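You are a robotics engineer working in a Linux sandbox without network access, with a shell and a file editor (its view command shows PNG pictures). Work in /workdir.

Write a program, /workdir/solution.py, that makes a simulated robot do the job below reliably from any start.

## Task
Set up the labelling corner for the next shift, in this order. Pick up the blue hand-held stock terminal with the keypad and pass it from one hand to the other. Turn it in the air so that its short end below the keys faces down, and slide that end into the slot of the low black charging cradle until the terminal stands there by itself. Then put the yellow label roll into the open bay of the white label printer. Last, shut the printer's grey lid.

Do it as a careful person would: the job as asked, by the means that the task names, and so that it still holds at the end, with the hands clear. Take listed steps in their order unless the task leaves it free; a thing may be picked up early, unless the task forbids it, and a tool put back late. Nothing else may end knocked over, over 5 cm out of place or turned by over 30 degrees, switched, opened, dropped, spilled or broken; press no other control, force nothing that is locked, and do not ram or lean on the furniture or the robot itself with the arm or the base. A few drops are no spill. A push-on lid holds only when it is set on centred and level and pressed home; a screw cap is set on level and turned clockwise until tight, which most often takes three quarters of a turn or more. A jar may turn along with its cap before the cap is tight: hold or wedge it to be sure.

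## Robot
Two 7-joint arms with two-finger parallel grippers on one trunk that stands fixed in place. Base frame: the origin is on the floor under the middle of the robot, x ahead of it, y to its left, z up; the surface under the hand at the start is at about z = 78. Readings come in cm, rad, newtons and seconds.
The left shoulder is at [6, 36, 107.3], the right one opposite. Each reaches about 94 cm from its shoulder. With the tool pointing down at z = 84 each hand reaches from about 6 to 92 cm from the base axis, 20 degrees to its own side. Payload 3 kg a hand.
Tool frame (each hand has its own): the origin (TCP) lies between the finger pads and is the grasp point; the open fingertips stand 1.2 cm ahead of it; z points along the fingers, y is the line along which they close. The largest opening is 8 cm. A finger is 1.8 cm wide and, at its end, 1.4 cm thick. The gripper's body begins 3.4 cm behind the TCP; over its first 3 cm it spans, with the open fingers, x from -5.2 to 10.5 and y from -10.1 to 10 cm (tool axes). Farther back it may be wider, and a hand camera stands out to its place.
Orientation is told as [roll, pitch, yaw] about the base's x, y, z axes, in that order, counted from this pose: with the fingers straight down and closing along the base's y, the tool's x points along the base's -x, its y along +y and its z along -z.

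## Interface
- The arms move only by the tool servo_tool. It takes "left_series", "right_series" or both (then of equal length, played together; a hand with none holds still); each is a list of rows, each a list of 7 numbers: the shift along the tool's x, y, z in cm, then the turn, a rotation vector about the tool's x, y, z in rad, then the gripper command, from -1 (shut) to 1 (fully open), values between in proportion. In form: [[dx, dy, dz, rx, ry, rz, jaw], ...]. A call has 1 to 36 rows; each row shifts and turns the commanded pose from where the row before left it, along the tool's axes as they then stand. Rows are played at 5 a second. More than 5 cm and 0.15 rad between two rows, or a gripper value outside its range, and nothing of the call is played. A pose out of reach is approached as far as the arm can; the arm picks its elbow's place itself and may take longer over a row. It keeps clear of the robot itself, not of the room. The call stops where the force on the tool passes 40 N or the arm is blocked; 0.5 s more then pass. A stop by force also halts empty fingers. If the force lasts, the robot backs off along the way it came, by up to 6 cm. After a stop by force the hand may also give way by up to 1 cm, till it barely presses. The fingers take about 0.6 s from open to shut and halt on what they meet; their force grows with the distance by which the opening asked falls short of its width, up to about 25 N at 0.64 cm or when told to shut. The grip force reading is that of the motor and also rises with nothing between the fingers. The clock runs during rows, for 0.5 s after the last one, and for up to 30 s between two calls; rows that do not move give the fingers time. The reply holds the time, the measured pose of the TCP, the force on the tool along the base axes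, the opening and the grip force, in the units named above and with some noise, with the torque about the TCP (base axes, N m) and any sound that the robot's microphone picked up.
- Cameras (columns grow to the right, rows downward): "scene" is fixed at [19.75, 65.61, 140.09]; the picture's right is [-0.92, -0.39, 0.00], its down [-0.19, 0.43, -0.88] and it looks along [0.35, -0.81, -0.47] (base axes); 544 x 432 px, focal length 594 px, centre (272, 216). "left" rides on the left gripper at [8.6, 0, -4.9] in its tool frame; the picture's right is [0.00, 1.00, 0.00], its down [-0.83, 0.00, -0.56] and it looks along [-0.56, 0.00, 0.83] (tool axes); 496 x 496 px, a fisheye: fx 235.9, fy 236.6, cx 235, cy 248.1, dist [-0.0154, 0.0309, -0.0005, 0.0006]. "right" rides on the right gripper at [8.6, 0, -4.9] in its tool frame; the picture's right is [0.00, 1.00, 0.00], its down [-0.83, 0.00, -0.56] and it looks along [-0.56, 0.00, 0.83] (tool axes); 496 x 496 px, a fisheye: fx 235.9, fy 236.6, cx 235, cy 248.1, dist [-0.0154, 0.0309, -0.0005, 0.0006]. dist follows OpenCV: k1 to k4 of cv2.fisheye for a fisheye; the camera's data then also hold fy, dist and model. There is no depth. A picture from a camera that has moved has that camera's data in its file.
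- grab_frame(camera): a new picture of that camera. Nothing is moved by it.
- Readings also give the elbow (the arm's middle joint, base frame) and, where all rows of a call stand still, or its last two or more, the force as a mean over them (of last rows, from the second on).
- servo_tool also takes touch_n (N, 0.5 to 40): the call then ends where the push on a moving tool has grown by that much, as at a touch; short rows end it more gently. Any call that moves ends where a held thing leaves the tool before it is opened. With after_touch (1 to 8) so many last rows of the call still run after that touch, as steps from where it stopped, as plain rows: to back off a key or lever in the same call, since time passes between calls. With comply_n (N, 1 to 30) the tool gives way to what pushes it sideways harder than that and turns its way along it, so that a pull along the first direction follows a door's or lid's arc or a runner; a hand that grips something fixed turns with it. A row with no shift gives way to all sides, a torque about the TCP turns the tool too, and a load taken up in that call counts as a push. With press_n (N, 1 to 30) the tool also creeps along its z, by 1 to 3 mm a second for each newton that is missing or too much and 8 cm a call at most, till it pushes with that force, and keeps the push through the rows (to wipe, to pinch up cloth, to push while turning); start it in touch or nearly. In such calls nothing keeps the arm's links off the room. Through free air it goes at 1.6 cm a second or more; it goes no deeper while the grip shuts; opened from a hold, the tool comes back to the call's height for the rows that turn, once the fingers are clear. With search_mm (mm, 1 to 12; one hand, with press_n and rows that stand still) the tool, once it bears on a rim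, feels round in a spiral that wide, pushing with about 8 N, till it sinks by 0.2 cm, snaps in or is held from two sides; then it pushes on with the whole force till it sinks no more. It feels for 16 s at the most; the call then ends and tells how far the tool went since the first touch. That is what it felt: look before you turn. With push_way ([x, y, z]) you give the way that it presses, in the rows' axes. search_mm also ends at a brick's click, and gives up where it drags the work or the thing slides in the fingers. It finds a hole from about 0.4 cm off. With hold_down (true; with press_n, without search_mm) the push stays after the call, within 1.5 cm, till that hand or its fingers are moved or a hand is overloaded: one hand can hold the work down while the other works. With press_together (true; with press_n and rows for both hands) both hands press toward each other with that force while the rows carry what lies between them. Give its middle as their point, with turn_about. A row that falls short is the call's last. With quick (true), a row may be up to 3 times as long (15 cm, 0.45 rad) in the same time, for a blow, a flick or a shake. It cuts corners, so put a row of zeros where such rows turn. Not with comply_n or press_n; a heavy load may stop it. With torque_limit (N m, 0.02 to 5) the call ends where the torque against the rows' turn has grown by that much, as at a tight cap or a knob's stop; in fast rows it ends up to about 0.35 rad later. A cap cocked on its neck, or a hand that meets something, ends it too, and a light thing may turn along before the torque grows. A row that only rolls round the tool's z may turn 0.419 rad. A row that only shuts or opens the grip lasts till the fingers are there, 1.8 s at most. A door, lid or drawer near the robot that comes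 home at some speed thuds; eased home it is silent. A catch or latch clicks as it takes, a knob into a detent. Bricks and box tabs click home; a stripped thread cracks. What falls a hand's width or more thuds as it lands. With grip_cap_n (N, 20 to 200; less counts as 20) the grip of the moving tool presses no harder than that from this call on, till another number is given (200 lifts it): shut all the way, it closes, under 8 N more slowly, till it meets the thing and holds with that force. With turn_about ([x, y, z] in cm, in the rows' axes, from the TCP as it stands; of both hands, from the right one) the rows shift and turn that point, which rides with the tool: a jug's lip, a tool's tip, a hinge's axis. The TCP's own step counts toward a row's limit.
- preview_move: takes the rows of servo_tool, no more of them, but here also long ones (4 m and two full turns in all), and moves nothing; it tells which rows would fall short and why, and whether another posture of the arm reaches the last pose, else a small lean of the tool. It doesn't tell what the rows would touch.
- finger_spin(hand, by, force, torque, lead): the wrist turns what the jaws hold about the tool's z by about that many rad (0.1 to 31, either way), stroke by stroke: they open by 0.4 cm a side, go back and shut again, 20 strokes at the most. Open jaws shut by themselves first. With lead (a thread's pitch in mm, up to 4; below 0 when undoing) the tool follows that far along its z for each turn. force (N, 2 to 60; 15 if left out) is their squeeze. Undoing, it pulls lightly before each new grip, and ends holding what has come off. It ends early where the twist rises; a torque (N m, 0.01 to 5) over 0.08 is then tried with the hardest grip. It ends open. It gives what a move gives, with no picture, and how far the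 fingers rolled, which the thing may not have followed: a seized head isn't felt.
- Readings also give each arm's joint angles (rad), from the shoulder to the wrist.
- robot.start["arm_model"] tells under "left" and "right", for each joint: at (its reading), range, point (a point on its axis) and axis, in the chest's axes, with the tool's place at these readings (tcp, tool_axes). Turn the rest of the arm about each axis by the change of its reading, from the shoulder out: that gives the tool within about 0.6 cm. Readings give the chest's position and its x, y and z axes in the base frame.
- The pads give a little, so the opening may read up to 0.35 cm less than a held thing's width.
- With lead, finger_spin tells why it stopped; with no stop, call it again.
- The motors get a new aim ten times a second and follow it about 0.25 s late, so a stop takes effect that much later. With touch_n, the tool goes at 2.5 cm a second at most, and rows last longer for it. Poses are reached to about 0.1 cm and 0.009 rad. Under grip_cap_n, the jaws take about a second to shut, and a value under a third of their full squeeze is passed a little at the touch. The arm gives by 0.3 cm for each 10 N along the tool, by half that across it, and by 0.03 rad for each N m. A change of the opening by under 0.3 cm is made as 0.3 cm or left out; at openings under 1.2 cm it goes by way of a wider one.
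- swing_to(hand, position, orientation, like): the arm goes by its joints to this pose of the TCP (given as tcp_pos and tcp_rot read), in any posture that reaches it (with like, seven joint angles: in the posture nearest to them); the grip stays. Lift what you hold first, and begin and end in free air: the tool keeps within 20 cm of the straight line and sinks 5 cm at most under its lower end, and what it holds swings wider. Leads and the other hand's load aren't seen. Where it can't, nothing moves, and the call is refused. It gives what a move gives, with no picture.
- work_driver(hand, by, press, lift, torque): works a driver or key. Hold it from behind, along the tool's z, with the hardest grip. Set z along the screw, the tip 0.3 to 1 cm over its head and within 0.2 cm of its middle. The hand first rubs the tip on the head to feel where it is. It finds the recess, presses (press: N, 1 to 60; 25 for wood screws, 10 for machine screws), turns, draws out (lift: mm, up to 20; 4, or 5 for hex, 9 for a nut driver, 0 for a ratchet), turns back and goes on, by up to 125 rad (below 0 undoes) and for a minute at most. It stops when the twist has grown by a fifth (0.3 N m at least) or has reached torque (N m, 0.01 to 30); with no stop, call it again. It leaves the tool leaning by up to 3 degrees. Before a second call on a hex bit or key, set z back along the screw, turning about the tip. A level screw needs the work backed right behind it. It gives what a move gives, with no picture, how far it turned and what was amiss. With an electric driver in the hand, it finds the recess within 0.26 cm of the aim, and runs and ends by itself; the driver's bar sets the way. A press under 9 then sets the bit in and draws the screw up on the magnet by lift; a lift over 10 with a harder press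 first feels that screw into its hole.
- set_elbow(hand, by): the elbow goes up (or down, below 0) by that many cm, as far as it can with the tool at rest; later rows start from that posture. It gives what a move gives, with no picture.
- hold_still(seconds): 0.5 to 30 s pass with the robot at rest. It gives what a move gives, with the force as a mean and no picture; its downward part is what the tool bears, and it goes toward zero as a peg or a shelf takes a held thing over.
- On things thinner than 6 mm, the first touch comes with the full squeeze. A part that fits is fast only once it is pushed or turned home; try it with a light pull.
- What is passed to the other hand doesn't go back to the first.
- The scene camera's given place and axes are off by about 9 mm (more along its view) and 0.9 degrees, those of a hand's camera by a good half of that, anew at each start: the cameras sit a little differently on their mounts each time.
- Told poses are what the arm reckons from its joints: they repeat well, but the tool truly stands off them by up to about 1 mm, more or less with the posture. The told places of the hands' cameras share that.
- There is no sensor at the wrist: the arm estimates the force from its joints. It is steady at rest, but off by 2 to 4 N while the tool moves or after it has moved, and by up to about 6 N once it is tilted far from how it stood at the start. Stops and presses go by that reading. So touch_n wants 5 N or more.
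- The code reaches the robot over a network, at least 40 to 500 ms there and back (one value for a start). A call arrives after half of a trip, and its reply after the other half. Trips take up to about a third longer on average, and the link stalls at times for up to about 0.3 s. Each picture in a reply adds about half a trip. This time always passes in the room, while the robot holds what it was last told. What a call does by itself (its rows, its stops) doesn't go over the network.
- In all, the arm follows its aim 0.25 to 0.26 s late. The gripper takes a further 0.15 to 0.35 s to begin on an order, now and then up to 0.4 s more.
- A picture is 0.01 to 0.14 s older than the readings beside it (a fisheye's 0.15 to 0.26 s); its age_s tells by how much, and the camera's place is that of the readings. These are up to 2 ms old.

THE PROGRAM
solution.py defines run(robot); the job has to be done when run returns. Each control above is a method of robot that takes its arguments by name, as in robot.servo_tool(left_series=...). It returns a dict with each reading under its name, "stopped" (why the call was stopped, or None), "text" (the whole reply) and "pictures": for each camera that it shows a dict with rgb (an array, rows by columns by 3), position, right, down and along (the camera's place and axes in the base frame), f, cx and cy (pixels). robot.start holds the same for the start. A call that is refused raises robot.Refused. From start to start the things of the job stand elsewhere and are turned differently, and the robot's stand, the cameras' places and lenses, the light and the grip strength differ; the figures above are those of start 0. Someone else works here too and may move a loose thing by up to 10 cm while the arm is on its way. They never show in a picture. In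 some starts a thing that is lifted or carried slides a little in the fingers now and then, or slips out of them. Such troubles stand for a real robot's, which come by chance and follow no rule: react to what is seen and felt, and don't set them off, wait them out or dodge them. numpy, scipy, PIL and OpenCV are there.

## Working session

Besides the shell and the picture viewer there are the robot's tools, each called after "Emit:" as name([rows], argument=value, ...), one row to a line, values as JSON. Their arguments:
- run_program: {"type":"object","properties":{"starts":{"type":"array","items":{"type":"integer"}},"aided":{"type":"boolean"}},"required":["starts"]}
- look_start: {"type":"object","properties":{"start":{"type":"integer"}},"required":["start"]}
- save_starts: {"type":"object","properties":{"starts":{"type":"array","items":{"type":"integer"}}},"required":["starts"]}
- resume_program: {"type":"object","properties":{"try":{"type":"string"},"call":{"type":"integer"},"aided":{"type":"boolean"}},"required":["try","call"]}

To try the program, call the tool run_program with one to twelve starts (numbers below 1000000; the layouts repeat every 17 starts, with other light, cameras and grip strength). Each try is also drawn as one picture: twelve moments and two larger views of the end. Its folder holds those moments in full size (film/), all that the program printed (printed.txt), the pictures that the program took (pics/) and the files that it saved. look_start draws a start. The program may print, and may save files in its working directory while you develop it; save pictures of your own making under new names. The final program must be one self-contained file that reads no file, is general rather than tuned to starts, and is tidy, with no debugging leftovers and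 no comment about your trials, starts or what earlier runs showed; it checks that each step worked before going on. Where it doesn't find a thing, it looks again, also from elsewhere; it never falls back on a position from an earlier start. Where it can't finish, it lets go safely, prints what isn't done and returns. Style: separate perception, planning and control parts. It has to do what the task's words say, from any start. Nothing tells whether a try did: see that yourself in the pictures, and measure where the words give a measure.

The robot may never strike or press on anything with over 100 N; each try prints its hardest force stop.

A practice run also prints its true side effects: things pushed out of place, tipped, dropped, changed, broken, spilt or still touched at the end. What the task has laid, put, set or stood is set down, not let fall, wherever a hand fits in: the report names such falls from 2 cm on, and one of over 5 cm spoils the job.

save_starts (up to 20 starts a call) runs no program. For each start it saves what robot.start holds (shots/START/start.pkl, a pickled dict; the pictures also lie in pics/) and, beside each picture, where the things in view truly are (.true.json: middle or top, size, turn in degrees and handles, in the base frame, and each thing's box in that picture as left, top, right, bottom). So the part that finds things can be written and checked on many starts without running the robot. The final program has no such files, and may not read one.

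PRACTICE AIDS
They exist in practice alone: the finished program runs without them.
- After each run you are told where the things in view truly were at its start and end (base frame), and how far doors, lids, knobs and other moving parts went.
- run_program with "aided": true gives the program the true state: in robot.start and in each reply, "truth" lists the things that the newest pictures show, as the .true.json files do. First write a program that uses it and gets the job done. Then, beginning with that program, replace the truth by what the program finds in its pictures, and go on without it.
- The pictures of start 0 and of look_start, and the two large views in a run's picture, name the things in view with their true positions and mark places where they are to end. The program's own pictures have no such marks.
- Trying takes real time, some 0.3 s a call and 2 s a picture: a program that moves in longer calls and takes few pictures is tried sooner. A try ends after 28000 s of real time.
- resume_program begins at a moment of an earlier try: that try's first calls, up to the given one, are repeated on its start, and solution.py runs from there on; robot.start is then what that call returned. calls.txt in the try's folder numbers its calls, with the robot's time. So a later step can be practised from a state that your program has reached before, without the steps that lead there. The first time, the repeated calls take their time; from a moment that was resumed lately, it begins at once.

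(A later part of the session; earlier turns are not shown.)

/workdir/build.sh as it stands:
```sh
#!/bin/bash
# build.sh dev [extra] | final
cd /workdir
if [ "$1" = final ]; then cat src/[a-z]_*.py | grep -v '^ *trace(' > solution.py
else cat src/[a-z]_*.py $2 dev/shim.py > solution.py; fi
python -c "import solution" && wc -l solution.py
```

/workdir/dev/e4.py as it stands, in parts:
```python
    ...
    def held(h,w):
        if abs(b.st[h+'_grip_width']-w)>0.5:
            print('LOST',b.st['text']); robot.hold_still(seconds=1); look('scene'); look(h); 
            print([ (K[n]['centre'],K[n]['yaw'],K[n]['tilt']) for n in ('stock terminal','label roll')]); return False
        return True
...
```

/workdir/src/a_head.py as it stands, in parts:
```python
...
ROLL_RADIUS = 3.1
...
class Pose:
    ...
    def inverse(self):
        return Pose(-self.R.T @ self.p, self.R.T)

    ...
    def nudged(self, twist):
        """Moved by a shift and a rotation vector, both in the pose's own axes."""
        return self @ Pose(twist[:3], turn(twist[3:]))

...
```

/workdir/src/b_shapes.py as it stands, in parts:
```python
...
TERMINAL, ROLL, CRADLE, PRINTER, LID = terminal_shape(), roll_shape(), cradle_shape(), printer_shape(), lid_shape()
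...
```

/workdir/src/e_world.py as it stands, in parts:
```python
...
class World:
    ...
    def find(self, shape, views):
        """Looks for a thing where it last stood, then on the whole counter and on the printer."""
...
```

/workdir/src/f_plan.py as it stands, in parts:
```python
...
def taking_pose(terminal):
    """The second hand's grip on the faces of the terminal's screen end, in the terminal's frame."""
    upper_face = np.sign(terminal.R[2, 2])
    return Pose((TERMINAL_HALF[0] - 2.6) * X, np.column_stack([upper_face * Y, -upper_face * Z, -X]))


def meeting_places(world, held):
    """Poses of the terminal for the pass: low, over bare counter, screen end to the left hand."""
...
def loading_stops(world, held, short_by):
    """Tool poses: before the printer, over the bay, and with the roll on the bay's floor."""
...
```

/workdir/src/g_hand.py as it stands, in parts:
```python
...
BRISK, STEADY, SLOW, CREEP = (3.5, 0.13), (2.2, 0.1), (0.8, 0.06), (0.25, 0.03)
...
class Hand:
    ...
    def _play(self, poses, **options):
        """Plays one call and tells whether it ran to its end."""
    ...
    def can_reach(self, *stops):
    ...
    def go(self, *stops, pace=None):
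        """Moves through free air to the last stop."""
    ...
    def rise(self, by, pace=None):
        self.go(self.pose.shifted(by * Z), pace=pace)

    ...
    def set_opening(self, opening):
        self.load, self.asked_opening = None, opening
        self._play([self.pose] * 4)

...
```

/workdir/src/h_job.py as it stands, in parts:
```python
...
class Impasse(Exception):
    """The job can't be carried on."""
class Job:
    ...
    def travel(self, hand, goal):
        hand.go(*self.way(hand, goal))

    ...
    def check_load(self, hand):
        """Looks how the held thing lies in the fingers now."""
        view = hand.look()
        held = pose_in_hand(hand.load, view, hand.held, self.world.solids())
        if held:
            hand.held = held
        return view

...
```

```bash
cd /workdir && cat src/g_hand.py src/h_job.py dev/shim.py dev/data.py
```

```text
# ======================================================================================
# Control: one hand
# ======================================================================================

# The longest shift and turn of a row.
BRISK, STEADY, SLOW, CREEP = (3.5, 0.13), (2.2, 0.1), (0.8, 0.06), (0.25, 0.03)
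MOST_ROWS = 36
LIGHT_TOUCH = 8.0


class Setback(Exception):
    """Something went wrong that another attempt may mend."""


class Hand:
    """Moves one arm, takes its pictures and keeps track of what it holds."""

    def __init__(self, robot, side):
        self.robot, self.side, self.reply = robot, side, robot.start
        self.mount = Mount(robot.start["pictures"][side], self.pose)
        self.asked_opening = FULL_OPENING
        self.load = self.held = self.load_width = None
        self.heard_click = False

    @property
    def pose(self):
        roll, pitch, yaw = self.reply[f"{self.side}_tcp_rot"]
        return Pose(self.reply[f"{self.side}_tcp_pos"], tool_axes(yaw, pitch, roll))

    @property
    def opening(self):
        return self.reply[f"{self.side}_grip_width"]

    @property
    def points(self):
        return hand_points(self.opening, self.load, self.held)

    def _rows(self, poses):
        jaw = 2 * self.asked_opening / FULL_OPENING - 1
        return [[*map(float, a.twist_to(b)), float(jaw)] for a, b in zip([self.pose] + poses, poses)]

    def _note(self, reply):
        self.reply = reply
        self.heard_click |= "click" in str(reply.get("heard"))
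        if self.load and self.opening < self.load_width - 0.8:
            lost, self.load = self.load, None
            raise Setback(f"the {lost.name} slipped out of the {self.side} hand")

    def _play(self, poses, **options):
        """Plays one call and tells whether it ran to its end."""
        try:
            reply = self.robot.servo_tool(**{f"{self.side}_series": self._rows(poses)}, **options)
        except self.robot.Refused as refusal:
            raise Setback(f"a move of the {self.side} hand was refused ({refusal})") from None
        trace("play", self.side, len(poses), poses[-1], options, reply)
        self._note(reply)
        return not reply["stopped"]

    def can_reach(self, *stops):
        poses = [pose for a, b in zip([self.pose, *stops], stops) for pose in between(a, b, 25.0, 1.0)]
        try:
            reply = self.robot.preview_move(**{f"{self.side}_series": self._rows(poses)})
        except self.robot.Refused:
            return False
        trace("preview", self.side, stops[-1], reply["text"])
        return "fall short" not in reply["text"]

    def feel(self, *stops, pace=SLOW, touch=LIGHT_TOUCH):
        """Moves through the stops until something is touched, and tells whether it was."""
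        poses = [pose for a, b in zip([self.pose, *stops], stops) if not a.near(b, 0.03, 0.003)
                 for pose in between(a, b, *pace)]
        options = {"touch_n": touch} if touch else {}
        for first in range(0, len(poses), MOST_ROWS):
            if not self.pose.near(poses[first], pace[0] + 1.2, pace[1] + 0.018):
                poses.insert(first, between(self.pose, poses[first], *pace)[0])
            if not self._play(poses[first:first + MOST_ROWS], **options):
                return True
        return False

    def go(self, *stops, pace=None):
        """Moves through free air to the last stop."""
        pace = pace or (STEADY if self.load else BRISK)
        stopped = self.feel(*stops, pace=pace, touch=None)
        if not stopped and not self.pose.near(stops[-1], 0.2, 0.015):
            stopped = self.feel(stops[-1], pace=pace, touch=None)
        if stopped or not self.pose.near(stops[-1], 1.0, 0.06):
            raise Setback(f"the {self.side} hand didn't get where it should")

    def rise(self, by, pace=None):
        self.go(self.pose.shifted(by * Z), pace=pace)

    def press(self, force, rows=6, **options):
        self._play([self.pose] * rows, press_n=force, **options)

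    def set_opening(self, opening):
        self.load, self.asked_opening = None, opening
        self._play([self.pose] * 4)

    def take(self, shape, held, width):
        """Shuts the fingers and tells whether they now hold something of that width."""
        self.set_opening(0.0)
        if abs(self.opening - width) > 0.45:
            return False
        self.load, self.held, self.load_width = shape, held, self.opening
        return True

    def look(self, pause=0.5):
        self._note(self.robot.hold_still(seconds=pause))
        picture = self.robot.grab_frame(camera=self.side)["pictures"][self.side]
        return View(picture, self.mount, self.pose, self.opening)


# ======================================================================================
# Control: the job
# ======================================================================================

ATTEMPTS = 6


class Impasse(Exception):
    """The job can't be carried on."""


class Job:
    """The right hand picks things up and shuts the lid; the left one takes over and docks the terminal."""

    def __init__(self, robot):
        self.left, self.right = Hand(robot, "left"), Hand(robot, "right")
        self.world = World()
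        self.overviews = []
        self.passed = False

    # ---- Getting about and looking ---------------------------------------------------

    def way(self, hand, goal):
        return clear_way(self.world, hand.side, hand.pose, goal, hand.points)

    def travel(self, hand, goal):
        hand.go(*self.way(hand, goal))

    def park(self, hand):
        if not hand.pose.near(PARKING[hand.side], 2.0, 0.2):
            self.travel(hand, PARKING[hand.side])

    def overview(self, hand, pose):
        self.travel(hand, pose)
        self.overviews.append(hand.look())
        return self.overviews[-1]

    def locate(self, hand, shape, near=None):
        """Looks for a thing, first over `near`, then from one place after the other."""
        self.park(self.left if hand is self.right else self.right)
        views = []
        for pose in ([] if near is None else [lookout_over(near)]) + LOOKOUTS[hand.side]:
            views.append(self.overview(hand, pose))
            if self.world.find(shape, views[-1:]) or (len(views) > 1 and self.world.find(shape, views[-3:])):
                return
        raise Impasse(f"the {shape.name} isn't to be found where it can be taken or used")

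    def refresh(self, view, *shapes):
        """Takes note of things in this view that may have been moved."""
        for shape in shapes:
            if shape in self.world.poses and self.world.in_sight(shape, view):
                self.world.find(shape, [view])

    def check_load(self, hand):
        """Looks how the held thing lies in the fingers now."""
        view = hand.look()
        held = pose_in_hand(hand.load, view, hand.held, self.world.solids())
        if held:
            hand.held = held
        return view

    def survey(self):
        self.park(self.right)
        for hand in (self.left, self.right):
            hand.set_opening(FULL_OPENING)
            seat_camera([self.overview(hand, pose) for pose in LOOKOUTS[hand.side][:FIRST_LOOKS[hand.side]]])
            if hand is self.left:
                self.park(hand)
        missing = [shape for shape in (PRINTER, CRADLE, TERMINAL, ROLL) if not self.world.find(shape, self.overviews)]
        if self.world.poses:
            self.world.calibrate(self.overviews)
        for shape in missing:
            if not self.world.find(shape, self.overviews):
                self.locate(self.left if shape is CRADLE else self.right, shape)
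        self.world.map_clutter(self.overviews)

    # ---- Picking up ------------------------------------------------------------------

    def choose_grip(self, hand, shape, grips, suits):
        for grip in ranked_grips(self.world, shape, grips)[:25]:
            tool = self.world.poses[shape] @ grip.tool
            if hand.can_reach(*self.way(hand, tool.shifted(10 * Z)), tool) and suits(grip):
                return grip
        raise Impasse(f"the {shape.name} lies where the {hand.side} hand can't take it")

    def close_in(self, hand, shape, grip):
        """Brings the open fingers just over the thing, and tells whether it has stayed put."""
        for height in (10.0, 3.5):
            planned = self.world.poses[shape]
            stop = (planned @ grip.tool).shifted(height * Z)
            hand.go(*(self.way(hand, stop) if height > 5 else [stop]))
            view = hand.look()
            if not self.world.find(shape, [view]):
                del self.world.poses[shape]
                self.locate(hand, shape, planned.p)
                return False
            if height > 5:
                self.refresh(view, ROLL if shape is TERMINAL else PRINTER)
            if not planned.near(self.world.poses[shape], 1.0, 0.12):
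                print(f"The {shape.name} isn't where it was; planning anew.")
                hand.rise(10.0 - height)
                self.world.map_clutter(self.overviews + [view])
                return False
        return True

    def pick(self, hand, shape, propose, suits=lambda grip: True):
        """Takes a thing that rests on something and lifts it clear."""
        hand.set_opening(FULL_OPENING)
        if shape not in self.world.poses:
            self.locate(hand, shape, hand.pose.p)
        blocked = []
        for _ in range(ATTEMPTS):
            grips = [grip for grip in propose(self.world.poses[shape])
                     if not any(grip.tool.near(other.tool, 0.9, 0.2) for other in blocked)]
            grip = self.choose_grip(hand, shape, grips or propose(self.world.poses[shape]), suits)
            if not self.close_in(hand, shape, grip):
                continue
            tool = self.world.poses[shape] @ grip.tool
            hand.go(tool.shifted(3.2 * Z))
            if hand.feel(tool) and not hand.pose.near(tool, 0.5, 0.05):
                print(f"The {hand.side} hand met something on its way to the {shape.name}.")
                blocked.append(grip)
            elif hand.take(shape, grip.tool.inverse(), grip.width):
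                self.check_load(hand)
                if hand.held.near(grip.tool.inverse(), 1.0, 0.15):
                    del self.world.poses[shape]
                    hand.rise(6.0)
                    return
            hand.set_opening(FULL_OPENING)
            hand.rise(10.0)
        raise Impasse(f"the {hand.side} hand gets no hold of the {shape.name}")

    # ---- The terminal ----------------------------------------------------------------

    def pass_terminal(self):
        giver, taker = self.right, self.left
        taker.set_opening(5.4)
        for terminal in meeting_places(self.world, giver.held)[:12]:
            grip = terminal @ taking_pose(terminal)
            giving_way = self.way(giver, terminal @ giver.held.inverse())
            if giver.can_reach(*giving_way) and taker.can_reach(grip.nudged([0, 0, -7, 0, 0, 0]), grip):
                break
        else:
            raise Impasse("the hands find no place to meet")
        giver.go(*giving_way)
        for distance in (9.0, 5.0):
            self.check_load(giver)
            grip = giver.pose @ giver.held @ taking_pose(terminal)
            stop = grip.nudged([0, 0, -distance, 0, 0, 0])
            taker.go(*(self.way(taker, stop) if distance > 6 else [stop]))
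        self.check_load(giver)
        grip = giver.pose @ giver.held @ taking_pose(terminal)
        taker.go(grip.nudged([0, 0, -4.6, 0, 0, 0]))
        taker.feel(grip)
        held = taker.pose.inverse() @ giver.pose @ giver.held
        if not (taker.pose.near(grip, 1.0, 0.1) and taker.take(TERMINAL, held, 2 * TERMINAL_HALF[2])):
            taker.set_opening(5.4)
            taker.go(taker.pose.nudged([0, 0, -8, 0, 0, 0]))
            raise Setback("the left hand missed the terminal")
        self.passed = True
        giver.set_opening(FULL_OPENING)
        giver.go(giver.pose.nudged([0, 0, -8, 0, 0, 0]), pace=STEADY)
        self.park(giver)

    def seat_within_reach(self, held):
        for seat in SEATS:
            stops = docking_stops(self.world, seat, held)
            if stops[-1].R[2, 2] < 0 and self.left.can_reach(*turning_stops("left", self.left.pose, stops[0]), *stops[1:]):
                return seat
        return None

    def slide_terminal_in(self):
        hand, world = self.left, self.world
        self.check_load(hand)
        seat = self.seat_within_reach(hand.held)
        if seat is None:
            raise Impasse("the left hand can't bring the terminal to the cradle")

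        def stops_after_a_look():
            before = world.poses[CRADLE]
            view = self.check_load(hand)
            guess = Guess(CRADLE, before, [view], Z, ON_COUNTER,
                          world.solids([CRADLE]) + placed(TERMINAL, hand.pose @ hand.held)).fitted()
            trace("cradle", guess.support(), guess.pose)
            if guess.support() > 0.8 * SURE[CRADLE]:
                world.poses[CRADLE] = guess.pose
            else:
                world.find(CRADLE, [view])
            return docking_stops(world, seat, hand.held)

        self.travel(hand, docking_stops(world, seat, hand.held)[0])
        hand.go(stops_after_a_look()[1])
        for attempt in range(4):
            _, before, over, seated = stops_after_a_look()
            hand.go(before.shifted(0.8 * (over.p - before.p)), pace=SLOW)
            _, before, over, seated = stops_after_a_look()
            hand.feel(over, seated.shifted(-0.8 * Z), pace=(0.5, 0.04))
            if attempt >= 2 and not hand.pose.near(seated, 0.6, 0.1):
                hand.press(10.0, search_mm=6.0, push_way=[float(part) for part in -Z @ hand.pose.R])
            self.check_load(hand)
            if (hand.pose @ hand.held).near(world.poses[CRADLE] @ seat, 0.7, 0.12):
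                return
            print("The terminal didn't go down into the slot; lining it up again.")
            hand.go(hand.pose.at_height(over.p[2] + 0.5), pace=SLOW)
            hand.go(before)
        raise Impasse("the terminal doesn't go into the slot")

    def dock_terminal(self):
        if not self.passed:
            if not self.right.load:
                self.pick(self.right, TERMINAL, lambda pose: terminal_grips(pose, True))
            self.pass_terminal()
        hand = self.left
        if not hand.load:
            if self.docked():
                return
            self.pick(hand, TERMINAL, lambda pose: terminal_grips(pose, False),
                      lambda grip: self.seat_within_reach(grip.tool.inverse()) is not None)
        self.slide_terminal_in()
        hand.set_opening(min(hand.opening + 2.8, FULL_OPENING))
        hand.go(hand.pose.nudged([0, 0, -6, 0, 0, 0]), pace=SLOW)
        hand.rise(4.0)
        if not self.docked():
            raise Setback("the terminal doesn't stand in the cradle")
        self.park(hand)

    def docked(self):
        front = self.world.poses[CRADLE] @ [-16.0, 0.0, 0.0]
        for pose in (Pose([*front[:2], COUNTER_Z + 28], tool_axes(0.0, -0.3)), LOOKOUTS["left"][0]):
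            self.travel(self.left, pose)
            if self.world.terminal_is_docked([self.left.look()]):
                return True
        return False

    # ---- The roll and the lid --------------------------------------------------------

    def lower_roll(self):
        hand, world = self.right, self.world
        for short_by in (0.5, 1.1):
            stops = loading_stops(world, hand.held, short_by)
            if hand.can_reach(*turning_stops("right", hand.pose, stops[0]), *stops[1:]):
                break
        self.travel(hand, hand.pose.at_height(stops[0].p[2]))
        self.travel(hand, stops[0])
        for stop in (1, 1):
            world.find(PRINTER, [self.check_load(hand)])
            stops = loading_stops(world, hand.held, short_by)
            hand.go(stops[stop])
        bottom = stops[2]
        hand.feel(bottom.shifted(3.0 * Z))
        hand.feel(bottom.shifted(-0.3 * Z), pace=CREEP, touch=6.0)
        if hand.pose.p[2] > bottom.p[2] + 1.9:
            hand.go(stops[1], pace=SLOW)
            hand.go(stops[0])
            raise Setback("the roll didn't go down into the bay")
        hand.set_opening(hand.opening + 0.4)
        hand.go(hand.pose.at_height(stops[1].p[2]), pace=SLOW)

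    def loaded(self):
        printer = self.world.poses[PRINTER]
        for place, pitch in (((0.0, 0.0, 19.0), 0.0), ((-1.0, 0.0, 26.0), -0.2)):
            self.travel(self.right, Pose(printer @ place, printer.R @ tool_axes(0.0, pitch)))
            if self.world.roll_is_in_bay([self.right.look()]):
                return True
        return False

    def load_roll(self):
        hand = self.right
        if not hand.load:
            if ROLL not in self.world.poses and self.world.over_printer(hand.pose.p) and self.loaded():
                return
            liked_yaw = self.world.poses[PRINTER].yaw
            self.pick(hand, ROLL, lambda pose: roll_grips(pose, hand.side, liked_yaw))
        self.lower_roll()
        if not self.loaded():
            raise Setback("the roll isn't in the bay")

    def shut_lid(self):
        hand, printer = self.right, self.world.poses[PRINTER]
        hand.set_opening(0.0)
        for stroke in lid_strokes(printer, hand.side):
            if hand.can_reach(*self.way(hand, stroke[0]), *stroke[1:]):
                break
        else:
            raise Impasse("the lid is out of reach")
        self.travel(hand, stroke[0])
        hand.feel(stroke[1])
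        hand.heard_click = False
        hand.feel(*stroke[2:], touch=20.0)
        axes = printer.R @ TOOL_DOWN
        hand.go(lid_contact(printer, 0.15, 10.6, 1.2, 0.0, axes), pace=SLOW)
        hand.feel(lid_contact(printer, 0.0, 10.6, -0.6, 0.0, axes), pace=CREEP)
        for force in (14.0, 22.0, 30.0):
            if not hand.heard_click:
                hand.press(force)
        if not hand.heard_click:
            hand.feel(hand.pose.shifted(-1.5 * Z), pace=CREEP, touch=None)
        latched = hand.heard_click
        hand.rise(6.0, SLOW)
        self.travel(hand, Pose(printer @ [-12.0, 0.0, 24.0], printer.R @ tool_axes(0.0, -0.1)))
        hand.set_opening(FULL_OPENING)
        self.world.measure_lid([hand.look()])
        if self.world.lid_angle > np.radians(8) or not latched:
            raise Setback("the lid hasn't latched")

    # ---- Seeing it through -----------------------------------------------------------

    def persist(self, step):
        for _ in range(ATTEMPTS):
            try:
                return step()
            except Setback as setback:
                print(f"Setback: {setback}; trying again.")
                last = setback
                self.withdraw()
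        raise Impasse(str(last))

    def withdraw(self):
        """Takes the empty hands up and out of the way of whatever has come down."""
        for hand in (self.left, self.right):
            with suppress(Setback):
                if not hand.load and hand.pose.p[2] < COUNTER_Z + 24:
                    hand.go(hand.pose.nudged([0, 0, -4, 0, 0, 0]), pace=STEADY)
                    hand.go(hand.pose.at_height(max(hand.pose.p[2], COUNTER_Z + 25)))

    def leave_safely(self):
        """Stands whatever is still held on bare counter, and takes the hands away."""
        for hand in (self.left, self.right):
            with suppress(Setback):
                if hand.load:
                    shape, held = hand.load, hand.held
                    place = setting_down_places(self.world, hand.side, shape, held)[0]
                    self.travel(hand, place.shifted(3 * Z))
                    hand.feel(place.shifted(-1.0 * Z), pace=CREEP, touch=6.0)
                    hand.set_opening(FULL_OPENING)
                    hand.rise(8.0, SLOW)
                    self.world.poses[shape] = place @ held
                self.park(hand)


def run(robot):
    job = Job(robot)
    steps = [("looking over the counter", job.survey), ("docking the terminal", job.dock_terminal),
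             ("loading the roll", job.load_roll), ("shutting the lid", job.shut_lid)]
    try:
        while steps:
            job.persist(steps[0][1])
            steps.pop(0)
        print("Done: the terminal stands in its cradle, the roll is in the printer and the lid is shut.")
    except Impasse as impasse:
        print(f"Stopped because {impasse}. Not done: {', '.join(name for name, _ in steps)}.")
    job.leave_safely()


# ---- development shim ----
import pickle as _pickle, traceback as _tb, builtins as _b
np.set_printoptions(precision=2, suppress=True, linewidth=250)
_LOG = []; _CALLS = [0]; _T = [0.0]
def _fmt(x):
    if isinstance(x, Pose):
        e = Rotation.from_matrix(x.R).as_euler('xyz', degrees=True) if x.R[2, 2] > 0.2 or abs(x.R[2, 0]) > 0.95 else Rotation.from_matrix(x.R @ TOOL_DOWN).as_euler('xyz', degrees=True)
        return '<%.2f %.2f %.2f|%.1f %.1f %.1f>' % (*x.p, *e)
    if isinstance(x, (float, np.floating)): return '%.2f' % x
    if isinstance(x, tuple): return '(' + ' '.join(map(_fmt, x)) + ')'
    if isinstance(x, np.ndarray) and x.size > 100: return '[..]'
    return str(x)
def trace(*a):
    if a[0] == 'play':
        _, s, n, goal, opt, r = a
        a = ('play', s, n, goal, opt or '', 'err', np.array(r[s + '_tcp_pos']) - goal.p, 'w', r[s + '_grip_width'], 'F', np.array(r[s + '_force']), (r['stopped'] or '')[:75], r.get('heard') or '')
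    if a[0] == 'preview': a = (*a[:3], 'ok' if 'fall short' not in a[3] else a[3].replace('\n', ' ')[:260])
    if a[0] == 'clutter': np.save('clutter.npy', a[1].astype(np.uint8))
    with open('trace.txt', 'a') as f: _b.print('#%d t%.0f' % (_CALLS[0], _T[0]), *map(_fmt, a), file=f)
def print(*a):
    _b.print(*a); trace('PRINT', *a)
class _Spy:
    def __init__(s, robot): s._r = robot; s.start = robot.start; s.Refused = robot.Refused; _LOG.append(('start', {}, robot.start))
    def __getattr__(s, name):
        def call(**kw):
            try: r = getattr(s._r, name)(**kw)
            except s._r.Refused as e:
                _LOG.append((name, kw, str(e))); trace('REFUSED', name, str(e)[:300]); raise
            _CALLS[0] += 1; _T[0] = r.get('t', _T[0]); _LOG.append((name, kw, r))
            for t in r.get('truth') or []:
                if t['name'] in ('stock terminal', 'label roll'): trace('   TRUE', t['name'], t['centre'], t['yaw'], t['tilt'])
            return r
        return call
_run = run
def run(robot):
    try: _run(_Spy(robot))
    except Exception: trace(_tb.format_exc()); raise
    finally: _pickle.dump(_LOG, open('calls.pkl', 'wb'))
import sys,pickle,glob,os
sys.path.insert(0,'/workdir/dev')
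src=''.join(open(f).read() for f in sorted(glob.glob('/workdir/src/[a-z]_*.py')))
exec(compile(src,'solution','exec'),globals())
import json
np.set_printoptions(precision=2,suppress=True,linewidth=200)
def tcp(st,c): return Pose(st[c+'_tcp_pos'],tool_axes(*st[c+'_tcp_rot'][::-1]))
def load(run,cams=('left','right'),settled=None):
    M={}; out=[]
    settled=settled if settled is not None else not run.startswith(('003','004','005'))
    for e in pickle.load(open(f'/workdir/runs/{run}/log.pkl','rb')):
        c=e['cam']
        if c not in cams: continue
        st=e['st']; pic=e['reply']['pictures'][c]
        tool=tcp(st,c)
        if c not in M: M[c]=Mount(pic,tool)
        if not settled:
            M[c].told=Pose([8.6,0,-4.9],np.array([[0,1,0],[-0.8265,0,-0.563],[-0.563,0,0.8265]]).T)
            cam=Mount(pic,Pose()).told; tool=cam@M[c].told.inverse()
        v=View(pic,M[c],tool,st[c+'_grip_width']); v.cam=c; v.rgb=pic['rgb']; v.tag=e['tag']; v.st=st
        v.truth={t['name']:t for t in (e['reply'].get('truth') or [])}
        out.append(v)
    return out
def load_start(s):
    st=pickle.load(open(f'/workdir/shots/{s}/start.pkl','rb')); out=[]
    T={t['name']:t for f in glob.glob(f'/workdir/shots/{s}/pics/*.true.json') for t in json.load(open(f))['things']}
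    for c in ('left','right'):
        p=st['pictures'][c]; v=View(p,Mount(p,tcp(st,c)),tcp(st,c),st[c+'_grip_width']); v.cam=c; v.rgb=p['rgb']; v.truth=T; out.append(v)
    return out
def true_poses(views):
    T={}
    for v in views: T.update(v.truth)
    yaw=lambda n:turn(np.radians(T[n]['yaw']+90)*Z)
    pr=Pose([T['printer lid']['pivot'][0]-5.55,T['printer lid']['pivot'][1],78])
    return dict(printer=pr,cradle=Pose([*T['charging cradle']['centre'][:2],78],yaw('charging cradle')) if 'charging cradle' in T else pr.shifted([5.25,16,0]),terminal=Pose(T['stock terminal']['centre'],yaw('stock terminal')),roll=Pose(T['label roll']['centre']))
def draw(v,guesses,k=2,own=False):
    im=cv2.resize(np.clip(255*(v.rgb[...,::-1]/255.)**(1/1.4),0,255).astype(np.uint8),None,fx=k,fy=k,interpolation=cv2.INTER_CUBIC)
    for sh,po,hid in [(g.shape,g.pose,g.hiders) for g in guesses]+[(v.gripper,v.tool,[])]*own:
        m=match_edges(sh,po,v,0.3,hid); s=m.point-v.pose.p
        if not len(s): continue
        uv=v.pixels(s)[0]; e=np.abs(dot(m.normal,unit(s)))/PIXEL
        for u,w,ee in zip(uv,m.weight,e):
            cv2.circle(im,tuple(np.round(((u+0.5)*k-0.5)*16).astype(int).tolist()),16,(255,0,255) if w==0 else (0,255,0) if ee<1.3 else (0,0,255),-1,cv2.LINE_AA,4)
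    return im
def tile(ims,cols):
    h=max(i.shape[0] for i in ims); w=max(i.shape[1] for i in ims)
    ims=[cv2.copyMakeBorder(i,0,h-i.shape[0],0,w-i.shape[1],0) for i in ims]
    while len(ims)%cols: ims.append(np.zeros_like(ims[0]))
    return np.vstack([np.hstack(ims[i:i+cols]) for i in range(0,len(ims),cols)])
```

```bash
cd /workdir && cut -c1-190 runs/006_start0/trace.txt | grep -v -e TRUE -e seed -e 'would meet' | head -130
```

```text
#1 t1 play right 3 <42.00 -28.00 112.00|0.0 0.0 20.0>  err [ 0.03  0.04 -0.01] w 7.99 F [1.9 1.4 0.4]  
#2 t2 play left 4 <57.97 23.84 117.45|0.0 0.1 0.0>  err [ 0.   -0.02  0.  ] w 7.99 F [ 0.2 -0.4 -0.6]  
#3 t4 play left 4 <52.00 24.00 108.00|0.0 -8.0 -15.0>  err [-0.01 -0.01 -0.02] w 7.99 F [0.  1.  0.5]  
#6 t7 play left 8 <62.00 22.00 104.00|0.0 5.0 -70.0>  err [ 0.02 -0.05  0.04] w 7.99 F [0.4 1.2 0.5]  
#9 t11 play left 11 <58.00 9.00 104.00|-20.0 10.0 -0.0>  err [-0.01  0.01  0.04] w 7.99 F [-0.5  1.8  1.3]  
#12 t16 play left 9 <44.00 36.00 112.00|0.0 0.0 -20.0>  err [ 0.16 -0.06  0.02] w 7.99 F [-0.1  1.3  0.9]  
#13 t17 play right 4 <42.03 -27.96 111.99|0.1 0.2 20.1>  err [-0.04 -0.02  0.  ] w 7.99 F [0.1 0.7 0.8]  
#14 t19 play right 4 <44.00 -20.00 108.00|0.0 22.0 0.0>  err [-0.04  0.05  0.04] w 7.99 F [-2.2  2.2 -0.1]  
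#17 t21 play right 4 <57.00 -24.00 106.00|0.0 -3.0 -0.0>  err [ 0.04 -0.04  0.01] w 7.99 F [ 0.   2.1 -0.7]  
#20 t25 play right 9 <52.00 -14.00 104.00|0.0 15.0 60.0>  err [-0.08 -0.04 -0.07] w 7.99 F [ 1.   0.2 -0.2]  
#23 t29 play right 12 <57.00 -2.00 104.00|0.0 5.0 -25.0>  err [-0.05  0.05  0.09] w 7.99 F [ 0.4 -0.8 -0.8]  
#25 t30 calibrated (printer 0.97 <69.78 -1.07 77.84|0.0 -0.1 -0.1>) (cradle 0.77 <74.92 14.92 77.91|0.0 -0.0 0.1>) (terminal 0.96 <44.68 2.94 79.08|-0.0 0.0 0.1>) (label roll 0.93 <49.48 -20
#25 t30 clutter [..]
#26 t40 play right 4 <56.94 -1.97 104.07|0.1 4.9 -24.7>  err [0. 0. 0.] w 7.99 F [ 0.9  0.6 -0.3]  
#27 t40 preview right <43.48 2.94 79.58|-0.0 8.0 0.1> ok
#28 t42 play right 6 <43.48 2.94 89.58|-0.0 8.0 0.1>  err [ 0.05 -0.01 -0.01] w 7.99 F [-1.4  1.4 -0.2]  
#30 t43 follow terminal 1.00 <44.83 2.97 79.08|-0.0 0.0 -0.1>
#30 t43 follow label roll 0.98 <49.54 -20.62 81.06|-0.0 0.0 -0.0>
#31 t44 play right 2 <43.63 2.97 83.08|-0.0 8.0 -0.1>  err [-0.05  0.05 -0.03] w 7.99 F [-0.3  2.6 -2. ]  
#33 t45 follow terminal 0.97 <44.81 2.97 79.10|-0.0 -0.0 0.0>
#34 t46 play right 1 <43.61 2.97 82.80|-0.0 8.0 0.0>  err [ 0.04 -0.02  0.03] w 7.99 F [-0.8  1.2  0.6]  
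#35 t48 play right 5 <43.61 2.97 79.60|-0.0 8.0 0.0> {'touch_n': 8.0} err [-0.07  0.01 -0.  ] w 7.99 F [0.1 1.8 0. ]  
#36 t50 play right 4 <43.54 2.98 79.60|-0.1 7.7 -0.2>  err [ 0.01 -0.05  0.02] w 7.00 F [-1.8  1.4  0.6]  
#38 t51 in hand terminal 0.89 [ 0.03  0.03  0.07 -0.    0.   -0.  ]
#39 t52 play right 3 <43.55 2.93 85.61|0.0 7.7 0.1>  err [-0.03  0.04 -0.1 ] w 7.00 F [-0.6 -0.3 -5.2]  
#40 t55 play left 4 <44.16 35.94 112.02|0.1 0.0 -19.8>  err [-0.08  0.09 -0.04] w 5.40 F [-0.3  0.9 -0.1]  
#41 t55 preview right <42.03 -1.30 93.87|-0.1 -17.1 90.2> ok
#43 t55 preview right <42.03 -5.30 93.87|-0.1 -17.1 90.2> ok
#45 t55 preview right <38.03 -1.30 93.87|-0.1 -17.1 90.2> ok
#47 t55 preview right <38.03 -5.30 93.87|-0.1 -17.1 90.2> ok
#49 t55 preview right <46.03 -5.30 93.87|-0.1 -17.1 90.2> ok
#51 t55 preview right <42.03 -9.30 93.87|-0.1 -17.1 90.2> ok
#53 t55 preview right <34.03 -1.30 93.87|-0.1 -17.1 90.2> ok
#55 t55 preview right <46.03 -1.30 93.87|-0.1 -17.1 90.2> ok
#57 t55 preview right <38.03 -9.30 93.87|-0.1 -17.1 90.2> ok
#59 t55 preview right <46.03 -9.30 93.87|-0.1 -17.1 90.2> ok
#61 t55 preview right <34.03 2.70 93.87|-0.1 -17.1 90.2> ok
#62 t55 preview left <34.00 8.67 96.18|-65.0 0.0 -0.0> ok
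#63 t60 play right 17 <34.03 2.70 93.87|-0.1 -17.1 90.2>  err [-0.03 -0.03  0.01] w 7.00 F [ 0.2 -0.3 -4.8]  
#65 t62 in hand terminal 0.80 [-0.01  0.01  0.02  0.    0.   -0.  ]
#66 t64 play left 10 <34.02 16.78 100.02|-65.0 -0.1 -0.3>  err [-0.11 -0.01  0.04] w 5.40 F [-1.2  5.2  0.9]  
#68 t65 in hand terminal 0.88 [-0.   -0.   -0.01 -0.    0.   -0.  ]
#69 t67 play left 2 <33.96 13.15 98.30|-65.2 -0.0 0.1>  err [-0.02  0.01 -0.08] w 5.40 F [-1.1  4.7  0.1]  
#71 t68 in hand terminal 0.90 [ 0.    0.    0.01 -0.   -0.   -0.  ]
#72 t68 play left 1 <33.93 12.80 98.15|-65.2 -0.0 0.2>  err [-0.06 -0.02  0.09] w 5.40 F [-0.6  5.1  0.6]  
#73 t71 play left 6 <33.94 8.62 96.22|-65.2 -0.0 0.2> {'touch_n': 8.0} err [ 0.07 -0.02  0.  ] w 5.39 F [-0.5  5.9  0.7]  
#74 t73 play left 4 <34.01 8.60 96.22|-65.2 0.2 0.1>  err [-0.01  0.01 -0.03] w 2.39 F [-0.5  5.7  0.7]  
#75 t75 play right 4 <34.00 2.67 93.91|-0.2 -17.2 90.5>  err [ 0.03  0.03 -0.01] w 7.99 F [-1.7  0.3 -1.8]  
#76 t76 play right 4 <34.03 0.32 101.54|-0.1 -17.3 90.4>  err [-0.01  0.03  0.05] w 7.99 F [-0.4 -0.3 -1. ]  
#77 t79 play right 10 <42.00 -28.00 112.00|-0.0 0.0 20.0>  err [-0.1  -0.03  0.04] w 7.99 F [-0.9  1.8 -1.9]  
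#79 t80 in hand terminal 0.97 [ 0.23 -0.2   0.01  0.   -0.   -0.01]
#80 t80 preview left <74.92 15.09 92.36|-0.0 -0.3 -89.8> ok
#81 t85 play left 20 <52.92 15.05 98.85|-0.0 -0.3 -89.8>  err [-0.04  0.09  0.13] w 2.39 F [-0.5  0.9 -2.7]  
#83 t86 in hand terminal 0.95 [-0.2   0.08 -0.01  0.   -0.    0.02]
#83 t86 cradle 0.88 <75.01 14.92 77.91|0.0 -0.0 0.2>
#84 t88 play left 8 <69.49 14.89 97.05|-0.1 0.8 -89.8>  err [-0.   -0.04 -0.  ] w 2.39 F [-0.9  1.5 -2.5]  
#86 t90 in hand terminal 0.99 [ 0.15 -0.09 -0.01  0.   -0.   -0.02]
#86 t90 cradle 0.68 <75.07 14.87 77.91|-0.0 -0.0 -0.3>
#87 t91 play left 6 <73.96 15.05 96.90|-0.1 -0.3 -90.3>  err [-0.07  0.01  0.05] w 2.39 F [-0.9  1.1 -1.8]  
#89 t92 in hand terminal 0.97 [-0.08  0.09  0.    0.    0.    0.  ]
#89 t92 cradle 0.84 <75.05 14.80 77.91|-0.0 -0.0 -0.7>
#90 t96 play left 14 <75.03 14.88 91.69|-0.1 -0.2 -90.7> {'touch_n': 8.0} err [ 0.11 -0.12  0.9 ] w 2.39 F [-0.9  0.5 -1.1] stopped in row 14 (left hand): the force on the tool changed by as
#92 t97 in hand terminal 0.93 [-0.18  0.22  0.01  0.    0.   -0.03]
#93 t99 play left 4 <75.11 14.84 92.59|-0.3 -0.4 -91.1>  err [0. 0. 0.] w 5.19 F [-1.   0.4  0.4]  
#94 t101 play left 8 <75.14 14.88 98.59|-0.3 -0.4 -91.1>  err [-0.04 -0.02 -0.05] w 5.19 F [ 0.3  0.9 -1. ]  
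#95 t102 play left 2 <75.10 14.86 102.54|-0.3 -0.4 -91.1>  err [ 0.02  0.03 -0.01] w 5.19 F [0.5 0.5 0.5]  
#96 t105 play left 13 <59.05 14.99 106.00|-0.0 -17.2 -0.0>  err [-0.04 -0.09  0.09] w 5.19 F [0.5 0.  0.2]  
#98 t106 docked? 1.00 [ 0.    0.02 -0.02 -0.    0.   -0.  ]
#99 t109 play left 8 <44.00 36.00 112.00|0.0 -0.0 -20.0>  err [-0.02 -0.05 -0.03] w 5.19 F [0.7 0.8 0.4]  
#100 t110 play right 4 <41.90 -28.03 112.04|-0.2 0.0 19.9>  err [ 0.03  0.03 -0.04] w 7.99 F [-0.3  1.   0. ]  
#101 t110 preview right <49.54 -20.62 83.56|0.0 0.0 15.0> ok
#102 t112 play right 7 <49.54 -20.62 93.56|0.0 0.0 15.0>  err [-0.03  0.03  0.05] w 7.99 F [-0.7  1.5 -0.9]  
#104 t113 follow label roll 0.70 <49.49 -20.55 81.06|-0.0 0.0 -0.0>
#104 t113 follow printer 0.89 <69.86 -0.99 77.84|0.0 -0.1 -0.5>
#105 t115 play right 2 <49.48 -20.56 87.10|0.0 -0.0 15.0>  err [ 0.06 -0.05 -0.11] w 7.99 F [-0.5  1.  -1.4]  
#107 t116 follow label roll 0.81 <49.46 -20.56 81.10|-0.0 -0.0 -0.0>
#108 t117 play right 1 <49.46 -20.56 86.80|0.0 -0.0 15.0>  err [0.04 0.06 0.  ] w 7.99 F [-1.   0.6 -0.4]  
#109 t119 play right 5 <49.46 -20.56 83.60|0.0 -0.0 15.0> {'touch_n': 8.0} err [-0.02 -0.05  0.05] w 7.99 F [ 0.4  1.5 -0.1]  
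#110 t120 play right 4 <49.44 -20.61 83.65|0.3 0.1 14.8>  err [ 0.   -0.01 -0.01] w 6.03 F [ 0.3  1.2 -0.9]  
#112 t122 in hand label roll 0.80 [ 0.07  0.03 -0.05 -0.   -0.    0.  ]
#113 t123 play right 3 <49.44 -20.62 89.64|0.2 0.1 14.8>  err [ 0.02  0.02 -0.02] w 6.03 F [-1.3  1.6 -2.2]  
#114 t123 preview right <69.28 -0.99 84.89|0.0 -0.1 -0.5> ok
#115 t124 play right 3 <49.46 -20.60 94.26|0.3 0.2 14.8>  err [-0.11  0.03  0.08] w 6.03 F [ 0.9  2.2 -2.2]  
#116 t127 play right 10 <51.28 -0.84 94.26|0.0 -0.1 -0.5>  err [ 0.02 -0.07 -0.05] w 6.03 F [-0.2  0.1 -1.8]  
#118 t128 in hand label roll 0.87 [-0.03 -0.01  0.02 -0.    0.   -0.  ]
#118 t128 follow printer 0.13 <69.74 -1.60 77.83|0.0 -0.1 -1.9>
#119 t131 play right 9 <69.31 -0.99 94.27|0.0 -0.1 -0.5>  err [0.   0.01 0.02] w 6.03 F [-0.6  0.7 -0.7]  
#121 t132 in hand label roll 0.87 [-0.01 -0.    0.01 -0.    0.   -0.  ]
#121 t132 follow printer 0.84 <69.77 -1.08 77.86|0.0 -0.1 -0.1>
#122 t133 play right 1 <69.23 -1.08 94.28|0.0 -0.1 -0.1>  err [-0.02 -0.01 -0.  ] w 6.03 F [-0.3  1.6 -1.6]  
#123 t136 play right 8 <69.23 -1.08 87.88|0.0 -0.1 -0.1> {'touch_n': 8.0} err [-0.    0.03 -0.  ] w 6.03 F [0.2 1.5 0. ]  
#124 t139 play right 14 <69.23 -1.08 84.58|0.0 -0.1 -0.1> {'touch_n': 6.0} err [0.06 0.03 1.32] w 6.03 F [0.  1.6 0.5] stopped in row 11 (right hand): the force on the tool changed by as muc
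#125 t145 play right 4 <69.29 -1.05 85.90|0.3 -0.1 0.0>  err [0. 0. 0.] w 6.03 F [0.1 1.6 0.6]  
#126 t148 play right 11 <69.29 -1.05 94.28|0.3 -0.1 0.0>  err [-0.05 -0.01 -0.02] w 6.43 F [ 0.1  1.2 -2. ]  
#127 t149 play right 1 <69.75 -1.09 96.86|0.0 -0.1 -0.1>  err [ 0.08 -0.05  0.  ] w 6.43 F [-0.5  0.1  0.4]  
#129 t150 in bay? 0.70 <-0.33 0.10 4.51|-0.0 -0.0 -0.0>
#130 t152 play right 4 <69.80 -1.14 96.85|0.2 0.2 0.0>  err [0. 0. 0.] w 0.00 F [-0.9  0.1  0. ]  
#131 t152 preview right <65.44 -1.08 91.75|0.0 -3.7 -0.1> ok
#132 t154 play right 7 <79.29 -1.11 102.47|0.0 -25.1 -0.1>  err [-0.02  0.03  0.1 ] w 0.00 F [1.4 0.2 0.1]  
#133 t156 play right 6 <79.29 -1.11 97.97|0.0 -25.1 -0.1> {'touch_n': 8.0} err [-0.01  0.06 -0.12] w 0.00 F [ 1.1 -0.3  0.4]  
#134 t163 play right 24 <65.44 -1.08 91.75|0.0 -3.7 -0.1> {'touch_n': 20.0} err [ 0.06  0.06 -0.1 ] w 0.00 F [1.6 2.4 0. ]  
#135 t164 play right 2 <65.00 -1.08 91.27|0.0 -0.1 -0.1>  err [ 0.05 -0.    0.02] w 0.00 F [1.3 0.9 0.7]  
#136 t167 play right 14 <64.71 -1.07 87.90|0.0 -0.1 -0.1> {'touch_n': 8.0} err [0.18 0.01 1.54] w 0.00 F [0.1 1.2 2. ] stopped in row 12 (right hand): the force on the tool changed by as muc
#137 t169 play right 6 <64.89 -1.06 89.44|0.2 0.1 0.1> {'press_n': 14.0} err [-0.02 -0.03 -0.46] w 0.00 F [-3.9  0.8 13.3]  click
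#138 t171 play right 8 <64.87 -1.09 94.98|0.2 -0.1 0.1>  err [ 0.01 -0.05 -0.62] w 0.00 F [-1.   1.4 -2.1]  
#139 t172 play right 1 <64.87 -1.09 94.98|0.2 -0.1 0.1>  err [-0.06  0.08  0.02] w 0.00 F [-0.3  0.6 -1.5]  
#140 t173 play right 3 <57.74 -1.07 101.84|0.0 -5.8 -0.1>  err [-0.05  0.02 -0.05] w 0.00 F [ 0.9  2.2 -0.8]  
#141 t175 play right 4 <57.69 -1.05 101.79|-0.1 -5.9 0.0>  err [ 0.04 -0.05 -0.06] w 7.98 F [ 0.   0.1 -1.8]  
#143 t176 lid 1.50 [0.44 0.46 0.2  0.19 0.06 0.43 0.15 0.43 0.27 0.21 0.42 0.45 0.58 0.37 0.16 0.07 0.06 0.08] 0.68
#143 t176 PRINT Done: the terminal stands in its cradle, the roll is in the printer and the lid is shut.
#144 t179 play right 10 <42.00 -28.00 112.00|0.0 0.0 20.0>  err [-0.1   0.08  0.02] w 7.98 F [ 2.2  3.1 -0.4]  
```

```bash
cd /workdir && python - <<'EOF'
import re
p='src/h_job.py'; s=open(p).read()
old=s[s.index("    def pass_terminal(self):"):s.index("        for distance in (9.0, 5.0):")]
new='''    def offer_terminal(self):
        """Holds the terminal out where the left hand can take it, and gives its pose there."""
        giver = self.right
        for terminal in meeting_places(self.world, giver.held)[:12]:
            way = self.way(giver, terminal @ giver.held.inverse())
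            if giver.can_reach(*way):
                giver.go(*way)
                grip = terminal @ taking_pose(terminal)
                if self.left.can_reach(grip.nudged([0, 0, -7, 0, 0, 0]), grip):
                    return terminal
        raise Impasse("the hands find no place to meet")

    def pass_terminal(self):
        giver, taker = self.right, self.left
        taker.set_opening(5.4)
        terminal = self.offer_terminal()
'''
s=s.replace(old,new)
old=s[s.index("        self.travel(hand, stops[0])\n        for stop in (1, 1):"):s.index("        bottom = stops[2]")]
new='''        self.travel(hand, stops[0])
        hand.go(stops[1])
        world.find(PRINTER, [self.check_load(hand)])
        stops = loading_stops(world, hand.held, short_by)
        hand.go(stops[1])
'''
s=s.replace(old,new)
s=s.replace('''        hand.set_opening(hand.opening + 0.4)
''','''        hand.rise(0.3, CREEP)
        hand.set_opening(2 * ROLL_RADIUS + 0.45)
''')
open(p,'w').write(s)
p='src/g_hand.py'; s=open(p).read()
s=s.replace('''        self.load, self.asked_opening = None, opening
        self._play([self.pose] * 4)
''','''        self.load, self.asked_opening = None, opening
        if abs(self.opening - opening) > 0.1:
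            self._play([self.pose] * 4)
''')
open(p,'w').write(s)
EOF
./build.sh dev
```

```text
1521 solution.py
```

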